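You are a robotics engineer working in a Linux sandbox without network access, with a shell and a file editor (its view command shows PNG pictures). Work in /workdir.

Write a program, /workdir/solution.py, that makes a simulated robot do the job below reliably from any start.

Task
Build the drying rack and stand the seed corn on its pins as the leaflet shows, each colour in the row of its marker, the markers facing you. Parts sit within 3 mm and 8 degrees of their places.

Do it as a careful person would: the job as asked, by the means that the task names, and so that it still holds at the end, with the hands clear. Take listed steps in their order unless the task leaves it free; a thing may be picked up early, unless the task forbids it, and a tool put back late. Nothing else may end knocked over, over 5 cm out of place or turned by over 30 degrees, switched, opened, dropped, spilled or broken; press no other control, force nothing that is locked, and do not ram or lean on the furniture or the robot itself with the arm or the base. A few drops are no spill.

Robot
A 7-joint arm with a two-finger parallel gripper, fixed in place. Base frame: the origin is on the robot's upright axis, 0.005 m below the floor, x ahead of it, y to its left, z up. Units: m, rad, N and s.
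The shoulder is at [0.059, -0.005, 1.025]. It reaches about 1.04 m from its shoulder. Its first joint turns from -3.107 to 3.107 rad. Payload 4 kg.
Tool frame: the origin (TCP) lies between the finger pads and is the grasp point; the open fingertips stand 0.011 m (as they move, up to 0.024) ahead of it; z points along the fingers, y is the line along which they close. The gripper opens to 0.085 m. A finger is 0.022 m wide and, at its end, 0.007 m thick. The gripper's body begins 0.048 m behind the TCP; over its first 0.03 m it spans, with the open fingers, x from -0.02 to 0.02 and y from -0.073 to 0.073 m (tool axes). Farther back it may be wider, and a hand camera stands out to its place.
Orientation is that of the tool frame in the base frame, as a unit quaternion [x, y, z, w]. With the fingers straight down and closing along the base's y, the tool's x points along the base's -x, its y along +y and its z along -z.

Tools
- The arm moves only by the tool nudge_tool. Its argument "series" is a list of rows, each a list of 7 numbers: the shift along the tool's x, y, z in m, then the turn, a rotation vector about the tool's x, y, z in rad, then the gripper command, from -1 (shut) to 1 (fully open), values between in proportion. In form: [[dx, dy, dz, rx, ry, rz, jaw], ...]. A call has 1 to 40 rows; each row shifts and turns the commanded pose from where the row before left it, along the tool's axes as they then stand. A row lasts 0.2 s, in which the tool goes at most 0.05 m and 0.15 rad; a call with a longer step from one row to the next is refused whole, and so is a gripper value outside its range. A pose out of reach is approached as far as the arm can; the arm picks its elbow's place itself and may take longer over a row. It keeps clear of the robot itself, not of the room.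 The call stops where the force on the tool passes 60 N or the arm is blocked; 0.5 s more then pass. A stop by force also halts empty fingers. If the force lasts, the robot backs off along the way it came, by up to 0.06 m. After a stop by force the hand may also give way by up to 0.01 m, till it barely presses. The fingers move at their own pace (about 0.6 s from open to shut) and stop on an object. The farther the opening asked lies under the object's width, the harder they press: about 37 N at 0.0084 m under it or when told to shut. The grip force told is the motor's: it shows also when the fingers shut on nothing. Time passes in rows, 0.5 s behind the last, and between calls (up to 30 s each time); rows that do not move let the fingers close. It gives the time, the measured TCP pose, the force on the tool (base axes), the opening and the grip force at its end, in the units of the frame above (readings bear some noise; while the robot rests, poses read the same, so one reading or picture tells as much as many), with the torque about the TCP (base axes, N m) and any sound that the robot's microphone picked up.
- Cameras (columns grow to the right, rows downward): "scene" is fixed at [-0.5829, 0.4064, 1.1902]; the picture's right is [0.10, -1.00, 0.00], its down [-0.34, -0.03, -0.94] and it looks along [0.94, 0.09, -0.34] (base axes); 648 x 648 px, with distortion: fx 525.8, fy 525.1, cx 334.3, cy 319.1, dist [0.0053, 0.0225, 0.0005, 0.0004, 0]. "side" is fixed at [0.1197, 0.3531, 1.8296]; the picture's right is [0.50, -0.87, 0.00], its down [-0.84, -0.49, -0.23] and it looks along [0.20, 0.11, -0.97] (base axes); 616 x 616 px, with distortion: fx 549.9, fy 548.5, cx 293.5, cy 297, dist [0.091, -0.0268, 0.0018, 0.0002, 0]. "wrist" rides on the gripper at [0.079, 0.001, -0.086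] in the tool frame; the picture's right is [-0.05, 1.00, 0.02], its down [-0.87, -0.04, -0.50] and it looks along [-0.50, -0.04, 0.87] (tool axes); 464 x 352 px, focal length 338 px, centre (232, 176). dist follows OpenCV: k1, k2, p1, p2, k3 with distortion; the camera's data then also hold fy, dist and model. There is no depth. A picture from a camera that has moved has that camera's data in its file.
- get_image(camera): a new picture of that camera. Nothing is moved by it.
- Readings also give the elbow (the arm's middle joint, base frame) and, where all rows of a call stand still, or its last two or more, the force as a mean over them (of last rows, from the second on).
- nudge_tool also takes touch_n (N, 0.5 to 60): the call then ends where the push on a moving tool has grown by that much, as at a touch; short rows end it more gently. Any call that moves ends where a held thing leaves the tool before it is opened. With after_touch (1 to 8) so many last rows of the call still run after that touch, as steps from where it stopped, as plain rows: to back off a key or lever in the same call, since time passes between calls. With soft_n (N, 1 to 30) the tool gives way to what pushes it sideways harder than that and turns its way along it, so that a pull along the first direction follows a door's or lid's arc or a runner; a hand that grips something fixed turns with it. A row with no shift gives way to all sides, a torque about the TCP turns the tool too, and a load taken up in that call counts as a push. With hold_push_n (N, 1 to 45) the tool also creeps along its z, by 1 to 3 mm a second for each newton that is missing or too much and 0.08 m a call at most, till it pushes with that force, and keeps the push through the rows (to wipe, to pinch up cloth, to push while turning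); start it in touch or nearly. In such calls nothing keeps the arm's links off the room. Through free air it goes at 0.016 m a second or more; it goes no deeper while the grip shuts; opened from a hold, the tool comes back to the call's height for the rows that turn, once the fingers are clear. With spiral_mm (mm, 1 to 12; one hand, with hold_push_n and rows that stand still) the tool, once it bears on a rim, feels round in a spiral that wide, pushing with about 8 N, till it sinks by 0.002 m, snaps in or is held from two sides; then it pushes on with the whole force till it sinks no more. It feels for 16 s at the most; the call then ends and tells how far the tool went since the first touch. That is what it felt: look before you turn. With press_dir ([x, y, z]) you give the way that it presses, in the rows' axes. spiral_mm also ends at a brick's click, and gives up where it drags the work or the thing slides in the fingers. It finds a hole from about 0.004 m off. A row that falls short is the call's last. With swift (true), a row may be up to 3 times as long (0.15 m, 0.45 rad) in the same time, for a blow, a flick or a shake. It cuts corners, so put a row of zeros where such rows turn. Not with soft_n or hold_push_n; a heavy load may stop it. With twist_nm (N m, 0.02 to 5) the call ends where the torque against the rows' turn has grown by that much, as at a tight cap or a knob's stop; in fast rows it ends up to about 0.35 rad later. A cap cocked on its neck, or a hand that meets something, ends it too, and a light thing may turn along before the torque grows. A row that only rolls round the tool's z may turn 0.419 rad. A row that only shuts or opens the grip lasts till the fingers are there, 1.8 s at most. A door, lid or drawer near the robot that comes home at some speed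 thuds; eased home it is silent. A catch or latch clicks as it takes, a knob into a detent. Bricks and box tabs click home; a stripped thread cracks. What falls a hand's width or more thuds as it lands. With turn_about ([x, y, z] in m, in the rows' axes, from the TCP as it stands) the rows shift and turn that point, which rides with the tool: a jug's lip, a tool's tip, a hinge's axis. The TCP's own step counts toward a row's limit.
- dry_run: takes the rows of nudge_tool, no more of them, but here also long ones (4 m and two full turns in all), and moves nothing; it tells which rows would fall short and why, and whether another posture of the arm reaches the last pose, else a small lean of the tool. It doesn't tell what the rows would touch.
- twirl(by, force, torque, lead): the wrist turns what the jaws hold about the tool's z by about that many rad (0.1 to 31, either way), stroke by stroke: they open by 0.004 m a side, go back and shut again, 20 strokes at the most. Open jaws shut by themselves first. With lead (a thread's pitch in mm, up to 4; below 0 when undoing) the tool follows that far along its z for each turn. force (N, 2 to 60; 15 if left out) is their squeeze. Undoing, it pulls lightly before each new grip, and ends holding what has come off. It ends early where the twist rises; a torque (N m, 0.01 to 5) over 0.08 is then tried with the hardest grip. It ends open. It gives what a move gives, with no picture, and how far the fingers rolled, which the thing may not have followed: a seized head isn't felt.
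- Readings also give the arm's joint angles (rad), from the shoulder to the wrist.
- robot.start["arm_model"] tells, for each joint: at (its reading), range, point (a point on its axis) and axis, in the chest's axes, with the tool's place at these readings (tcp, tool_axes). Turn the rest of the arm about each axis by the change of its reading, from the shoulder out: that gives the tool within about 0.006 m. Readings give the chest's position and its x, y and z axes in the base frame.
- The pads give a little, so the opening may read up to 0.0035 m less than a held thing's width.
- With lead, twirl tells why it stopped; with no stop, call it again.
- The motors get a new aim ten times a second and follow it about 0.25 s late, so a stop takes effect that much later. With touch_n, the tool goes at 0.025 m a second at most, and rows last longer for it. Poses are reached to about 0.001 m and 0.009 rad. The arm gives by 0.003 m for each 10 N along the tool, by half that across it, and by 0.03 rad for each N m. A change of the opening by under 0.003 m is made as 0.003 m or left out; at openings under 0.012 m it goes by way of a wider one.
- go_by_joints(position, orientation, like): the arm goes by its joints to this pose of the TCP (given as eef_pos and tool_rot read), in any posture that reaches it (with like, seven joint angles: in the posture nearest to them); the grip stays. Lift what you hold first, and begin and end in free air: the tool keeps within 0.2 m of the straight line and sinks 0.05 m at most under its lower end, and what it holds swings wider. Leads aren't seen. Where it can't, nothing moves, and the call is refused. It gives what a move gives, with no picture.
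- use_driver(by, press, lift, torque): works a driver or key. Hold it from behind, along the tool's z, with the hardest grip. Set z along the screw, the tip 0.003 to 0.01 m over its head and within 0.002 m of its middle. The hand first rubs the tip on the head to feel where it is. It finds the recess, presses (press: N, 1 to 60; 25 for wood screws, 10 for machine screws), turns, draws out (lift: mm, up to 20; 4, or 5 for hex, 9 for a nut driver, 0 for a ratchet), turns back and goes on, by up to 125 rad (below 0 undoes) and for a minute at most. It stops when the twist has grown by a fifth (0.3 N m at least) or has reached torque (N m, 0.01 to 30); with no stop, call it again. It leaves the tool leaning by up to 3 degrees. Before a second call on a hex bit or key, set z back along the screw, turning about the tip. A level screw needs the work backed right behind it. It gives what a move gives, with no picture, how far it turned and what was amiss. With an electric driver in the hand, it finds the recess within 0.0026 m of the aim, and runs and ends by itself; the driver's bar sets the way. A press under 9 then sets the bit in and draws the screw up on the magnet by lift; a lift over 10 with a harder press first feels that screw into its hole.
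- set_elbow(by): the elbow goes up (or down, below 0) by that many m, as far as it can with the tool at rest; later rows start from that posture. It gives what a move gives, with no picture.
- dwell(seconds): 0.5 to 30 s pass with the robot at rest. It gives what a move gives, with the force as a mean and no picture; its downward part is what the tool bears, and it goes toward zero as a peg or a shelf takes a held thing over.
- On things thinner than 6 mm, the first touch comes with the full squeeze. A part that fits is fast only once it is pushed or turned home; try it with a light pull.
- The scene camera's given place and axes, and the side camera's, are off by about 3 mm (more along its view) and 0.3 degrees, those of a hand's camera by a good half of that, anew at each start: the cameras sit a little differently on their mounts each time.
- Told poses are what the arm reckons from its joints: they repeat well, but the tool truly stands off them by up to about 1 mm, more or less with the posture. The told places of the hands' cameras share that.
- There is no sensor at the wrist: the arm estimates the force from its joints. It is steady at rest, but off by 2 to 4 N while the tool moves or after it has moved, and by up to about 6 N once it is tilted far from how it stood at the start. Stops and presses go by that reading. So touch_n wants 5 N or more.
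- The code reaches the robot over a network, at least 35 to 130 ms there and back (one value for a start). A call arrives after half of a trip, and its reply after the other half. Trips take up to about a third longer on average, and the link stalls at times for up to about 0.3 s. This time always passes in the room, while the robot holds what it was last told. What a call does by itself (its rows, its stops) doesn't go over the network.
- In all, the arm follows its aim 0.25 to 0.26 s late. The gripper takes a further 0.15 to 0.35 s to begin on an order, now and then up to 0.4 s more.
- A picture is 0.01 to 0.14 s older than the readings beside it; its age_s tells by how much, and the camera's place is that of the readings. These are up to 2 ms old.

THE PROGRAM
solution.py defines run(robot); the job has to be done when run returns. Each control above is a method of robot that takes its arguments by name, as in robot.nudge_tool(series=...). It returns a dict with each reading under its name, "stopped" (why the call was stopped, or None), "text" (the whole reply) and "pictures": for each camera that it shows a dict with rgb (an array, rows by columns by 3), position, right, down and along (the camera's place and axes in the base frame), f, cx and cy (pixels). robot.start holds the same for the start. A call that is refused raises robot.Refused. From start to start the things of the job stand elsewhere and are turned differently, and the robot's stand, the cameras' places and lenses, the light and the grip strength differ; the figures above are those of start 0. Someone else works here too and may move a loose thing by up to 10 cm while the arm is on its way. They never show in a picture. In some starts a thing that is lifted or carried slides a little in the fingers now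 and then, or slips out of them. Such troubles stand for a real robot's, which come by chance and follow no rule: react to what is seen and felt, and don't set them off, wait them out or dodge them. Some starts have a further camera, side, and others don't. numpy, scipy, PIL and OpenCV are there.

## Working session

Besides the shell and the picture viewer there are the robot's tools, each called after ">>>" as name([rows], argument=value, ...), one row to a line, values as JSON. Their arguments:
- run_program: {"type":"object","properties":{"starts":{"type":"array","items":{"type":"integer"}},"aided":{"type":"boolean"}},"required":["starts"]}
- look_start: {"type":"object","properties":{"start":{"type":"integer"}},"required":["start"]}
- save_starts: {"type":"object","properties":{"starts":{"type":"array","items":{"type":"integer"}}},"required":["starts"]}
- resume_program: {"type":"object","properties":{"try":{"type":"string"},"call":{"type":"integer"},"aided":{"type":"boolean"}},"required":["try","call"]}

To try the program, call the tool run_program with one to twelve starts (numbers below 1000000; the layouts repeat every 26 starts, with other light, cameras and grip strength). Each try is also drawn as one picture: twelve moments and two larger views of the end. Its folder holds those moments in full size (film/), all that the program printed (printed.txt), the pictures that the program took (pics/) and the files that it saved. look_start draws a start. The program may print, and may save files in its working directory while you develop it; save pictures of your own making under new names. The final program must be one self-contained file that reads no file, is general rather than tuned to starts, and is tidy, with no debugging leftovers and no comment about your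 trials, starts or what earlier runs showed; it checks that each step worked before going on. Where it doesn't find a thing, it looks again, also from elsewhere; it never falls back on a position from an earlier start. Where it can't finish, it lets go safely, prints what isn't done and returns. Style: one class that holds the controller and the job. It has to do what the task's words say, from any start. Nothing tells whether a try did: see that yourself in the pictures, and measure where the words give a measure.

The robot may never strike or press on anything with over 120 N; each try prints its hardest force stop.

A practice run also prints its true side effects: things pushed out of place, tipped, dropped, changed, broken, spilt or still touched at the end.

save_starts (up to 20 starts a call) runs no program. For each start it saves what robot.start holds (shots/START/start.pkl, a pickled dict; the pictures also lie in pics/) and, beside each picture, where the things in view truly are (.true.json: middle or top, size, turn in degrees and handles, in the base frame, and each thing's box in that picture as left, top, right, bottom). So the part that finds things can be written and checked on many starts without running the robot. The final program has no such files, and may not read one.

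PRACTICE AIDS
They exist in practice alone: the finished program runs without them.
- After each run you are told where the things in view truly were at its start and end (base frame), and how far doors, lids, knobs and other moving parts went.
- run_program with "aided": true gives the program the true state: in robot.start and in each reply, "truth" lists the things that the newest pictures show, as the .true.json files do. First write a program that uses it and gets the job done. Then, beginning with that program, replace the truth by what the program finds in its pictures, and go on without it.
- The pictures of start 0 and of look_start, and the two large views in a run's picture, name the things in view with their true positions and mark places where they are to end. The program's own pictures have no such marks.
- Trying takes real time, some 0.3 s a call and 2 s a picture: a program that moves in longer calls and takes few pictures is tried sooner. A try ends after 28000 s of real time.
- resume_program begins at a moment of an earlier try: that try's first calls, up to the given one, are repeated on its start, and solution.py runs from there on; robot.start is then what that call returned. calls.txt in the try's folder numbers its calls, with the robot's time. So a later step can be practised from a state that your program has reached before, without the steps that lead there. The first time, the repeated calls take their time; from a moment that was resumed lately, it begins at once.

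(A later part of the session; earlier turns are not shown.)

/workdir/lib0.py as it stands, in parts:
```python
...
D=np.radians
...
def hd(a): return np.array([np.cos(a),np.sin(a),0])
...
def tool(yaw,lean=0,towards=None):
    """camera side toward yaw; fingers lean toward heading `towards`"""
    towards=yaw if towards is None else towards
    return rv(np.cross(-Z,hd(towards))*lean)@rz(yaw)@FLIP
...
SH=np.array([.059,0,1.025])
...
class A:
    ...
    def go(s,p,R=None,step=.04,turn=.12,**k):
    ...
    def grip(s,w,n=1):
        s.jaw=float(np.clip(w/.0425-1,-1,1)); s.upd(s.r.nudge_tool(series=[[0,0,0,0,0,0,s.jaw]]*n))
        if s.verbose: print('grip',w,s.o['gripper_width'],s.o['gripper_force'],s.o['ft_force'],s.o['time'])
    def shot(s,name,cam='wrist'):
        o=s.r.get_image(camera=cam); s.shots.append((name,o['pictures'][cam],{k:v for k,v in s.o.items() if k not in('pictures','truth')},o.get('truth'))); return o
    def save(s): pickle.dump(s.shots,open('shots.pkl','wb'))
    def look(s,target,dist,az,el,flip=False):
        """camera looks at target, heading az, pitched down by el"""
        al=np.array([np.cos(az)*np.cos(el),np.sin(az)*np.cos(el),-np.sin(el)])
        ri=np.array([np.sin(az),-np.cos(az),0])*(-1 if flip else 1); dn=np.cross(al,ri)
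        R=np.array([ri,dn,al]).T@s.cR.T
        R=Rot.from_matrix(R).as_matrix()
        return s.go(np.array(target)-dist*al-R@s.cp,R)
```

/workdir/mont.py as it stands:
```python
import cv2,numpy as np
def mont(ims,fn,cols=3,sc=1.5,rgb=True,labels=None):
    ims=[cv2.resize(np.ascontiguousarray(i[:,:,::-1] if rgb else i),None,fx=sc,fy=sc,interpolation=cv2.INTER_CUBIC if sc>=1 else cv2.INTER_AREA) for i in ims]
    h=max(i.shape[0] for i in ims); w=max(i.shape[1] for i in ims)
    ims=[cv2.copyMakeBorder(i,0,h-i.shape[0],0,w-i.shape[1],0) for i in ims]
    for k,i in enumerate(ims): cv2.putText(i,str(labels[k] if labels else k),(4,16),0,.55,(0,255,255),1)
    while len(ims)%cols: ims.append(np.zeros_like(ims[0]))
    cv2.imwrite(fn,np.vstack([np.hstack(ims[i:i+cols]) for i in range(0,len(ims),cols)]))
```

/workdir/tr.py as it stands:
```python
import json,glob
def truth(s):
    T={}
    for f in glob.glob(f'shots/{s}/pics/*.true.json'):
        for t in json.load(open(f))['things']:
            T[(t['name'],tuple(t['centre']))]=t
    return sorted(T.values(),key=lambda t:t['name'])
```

View /workdir/v/a.png

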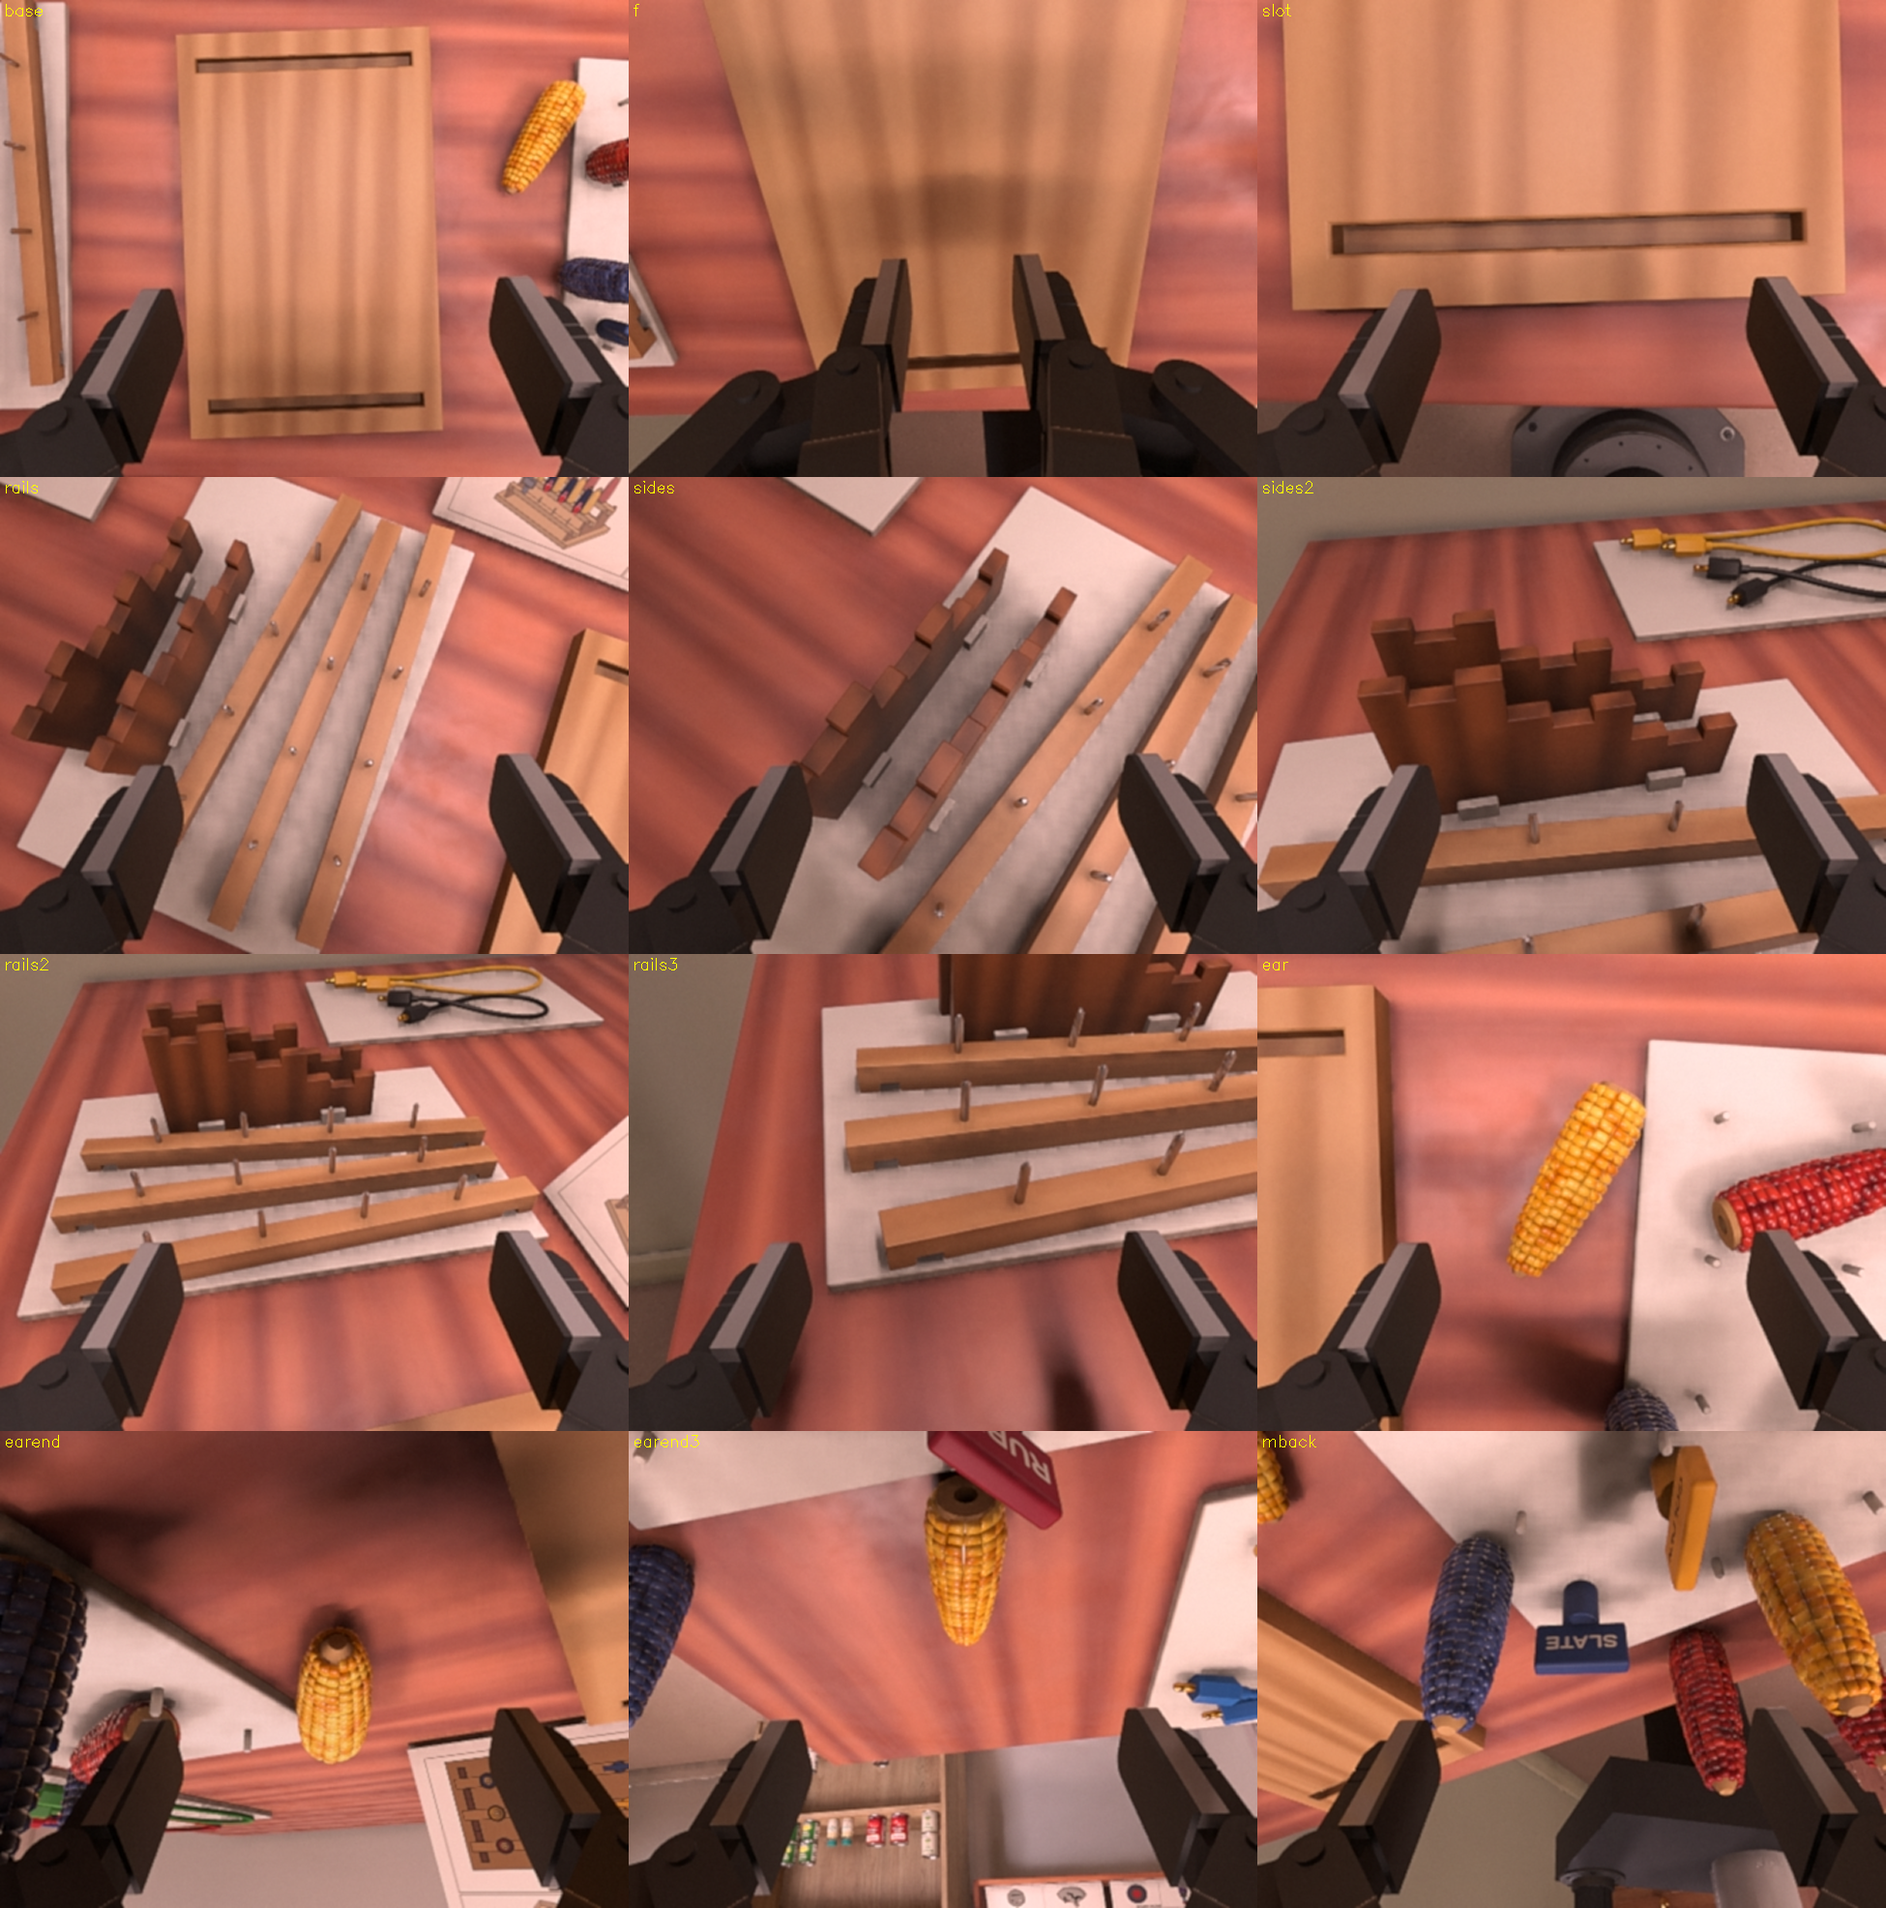

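```bash
cd /workdir
python3 -c "
import pickle,numpy as np,cv2
from lib0 import *
S=pickle.load(open('runs/004_start0/shots.pkl','rb'))
def proj(c,P):
    q=(P-c['position'])@np.array([c['right'],c['down'],c['along']]).T
    return q[...,:2]/q[...,2:]*c['f']+[c['cx'],c['cy']]
def rect(c,o,u,v,U,V,k=6):
    a,b=np.meshgrid(np.arange(U[0]*k,U[1]*k)/k,np.arange(V[1]*k,V[0]*k,-1)/k)
    uv=proj(c,np.array(o)+(a[...,None]*u+b[...,None]*v)*.00096).astype('f4')
    im=cv2.remap(c['rgb'][:,:,::-1],uv,None,cv2.INTER_CUBIC)
    im=(255*(im/255.)**.7).astype('u1')
    for x in range(U[0],U[1],10):
        for y in range(V[0],V[1]+1,10):
            cv2.circle(im,((x-U[0])*k,(V[1]-y)*k),1,(0,255,0),-1)
        cv2.putText(im,str(x),((x-U[0])*k,12),0,.4,(255,255,0))
    for y in range(V[0],V[1],10): cv2.putText(im,str(y),(0,(V[1]-y)*k),0,.4,(255,255,0))
    return im
g=lambda n:[s[1] for s in S if s[0]==n][0]
a=rect(g('sides2'),np.array([.069,.773,.7527])-.0048*hd(D(139)),hd(D(49)),Z,(-160,160),(-10,110))
b=rect(g('rails2'),np.array([.134,.718,.7527])-.0086*hd(D(139)),hd(D(49)),Z,(-160,160),(-10,60))
c=rect(g('rails3'),np.array([.134,.718,.7527])-.0086*hd(D(139)),hd(D(49)),Z,(-170,150),(-10,60))
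d=rect(g('slot'),np.array([.312,.536,.762]),hd(D(51-90)),hd(D(51)),(-160,160),(-170,-110))
cv2.imwrite('v/a.png',np.vstack([a,b,c,d]))
"
```

```text
(no output)
```

View /workdir/v/a.png

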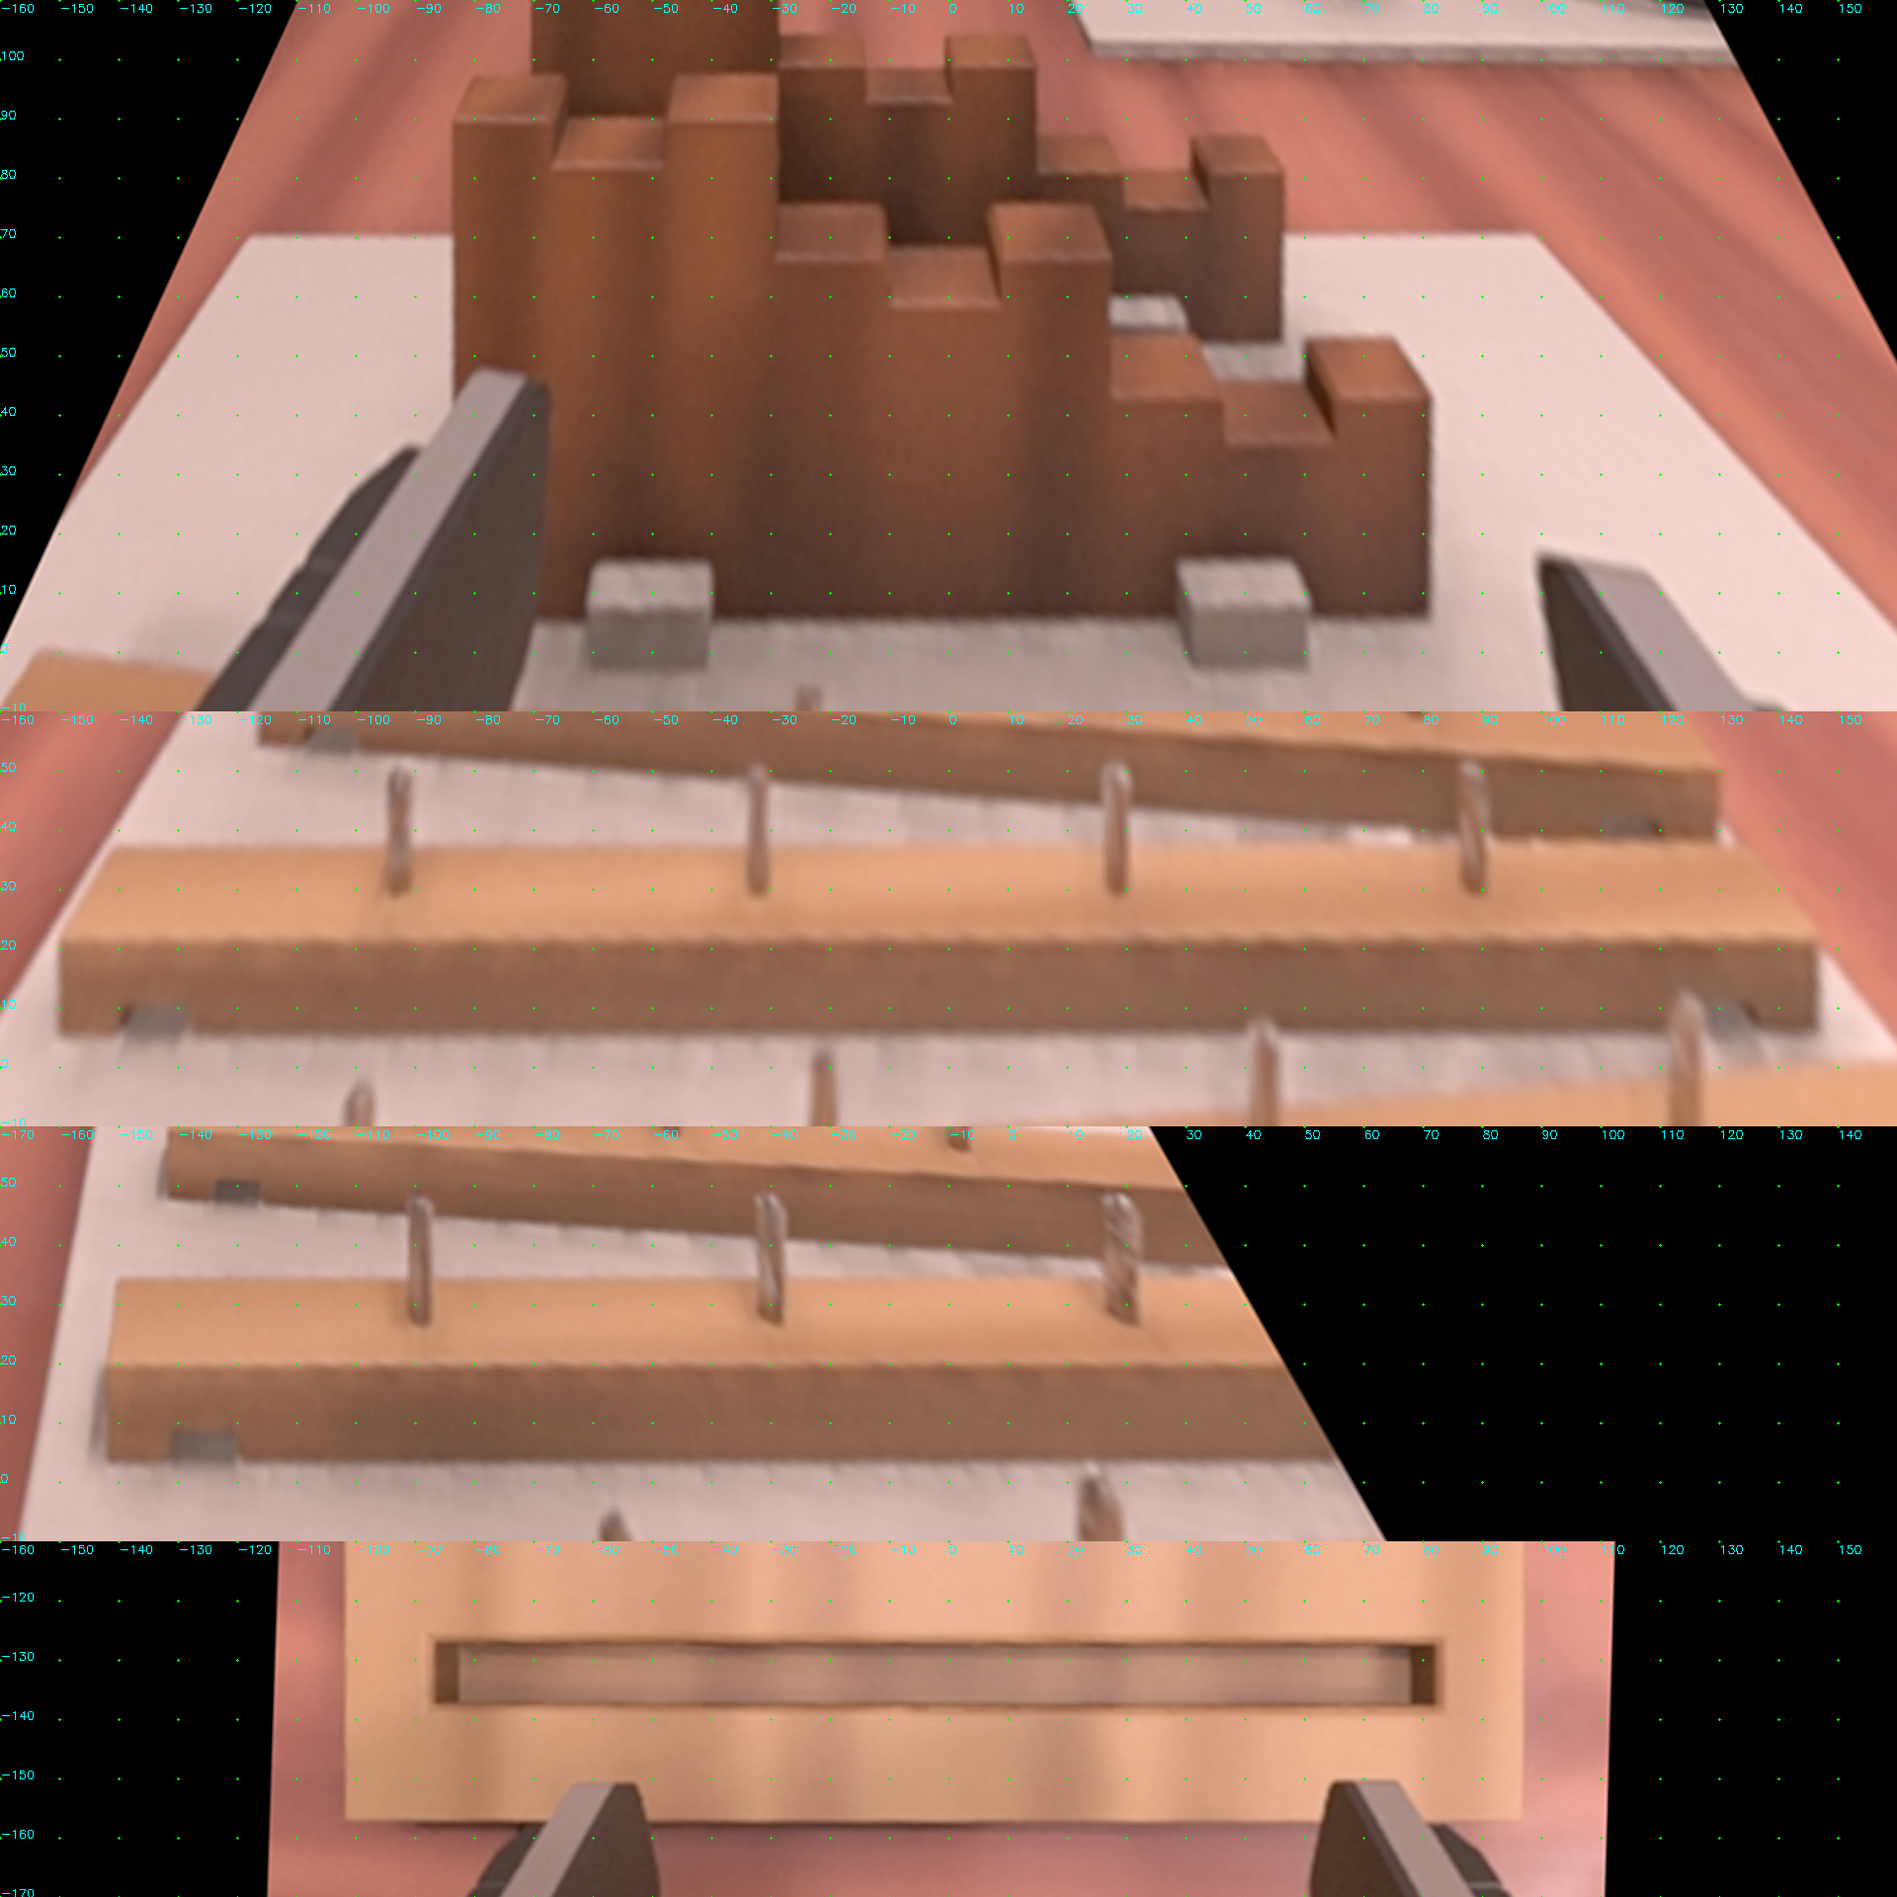

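```bash
cd /workdir; df -h . | tail -1
cat lib0.py > solution.py; cat >> solution.py <<'E'
def run(robot):
    a=A(robot); a.verbose=0
    T=robot.start['truth']
    B=np.array([t for t in T if 'base' in t['name']][0]['centre'])
    az=np.arctan2(B[1],B[0]); f=hd(az); r=hd(az-np.pi/2)
    a.go([*a.p[:2],1.1])
    a.look(f*.5+[0,0,.75],.55,az,D(90)); a.shot('first')
    for v,us in ((-.08,(0,-.18,-.36)),(.08,(-.36,-.18,0,.18,.33,.46)),(-.08,(.46,.33,.18))):
        for u in us:
            P=B+u*r+v*f; d=P-SH; R=np.hypot(*d[:2])
            a.look(P,.45,np.arctan2(d[1],d[0]),np.pi/2-np.arcsin(max(0,R-.68)/.45)); a.shot('survey')
    for u in (-.12,.12):
        a.look(B+.25*f+u*r*.3+[0,0,.1],.45,az+u*2,D(55)); a.shot('leaf')
    for h,ys in ((.22,(0,-1.2,-2.4)),(.15,(-2.4,-.8,.8,2.4)),(.22,(2.4,1.2))):
        for y in ys:
            a.go(B+[0,0,h],tool(az+y)); a.go(a.pc); a.shot('cal')
    a.go(B+[0,0,.13],tool(az))
    for w in (.085,.07,.055,.04,.03,.018,.01):
        a.grip(w); a.shot('f')
    for s in a.shots: s[1].pop('rgb')
    a.save()
E
```

```text
/dev/vda        252G  1.6G   80G   2% /
```

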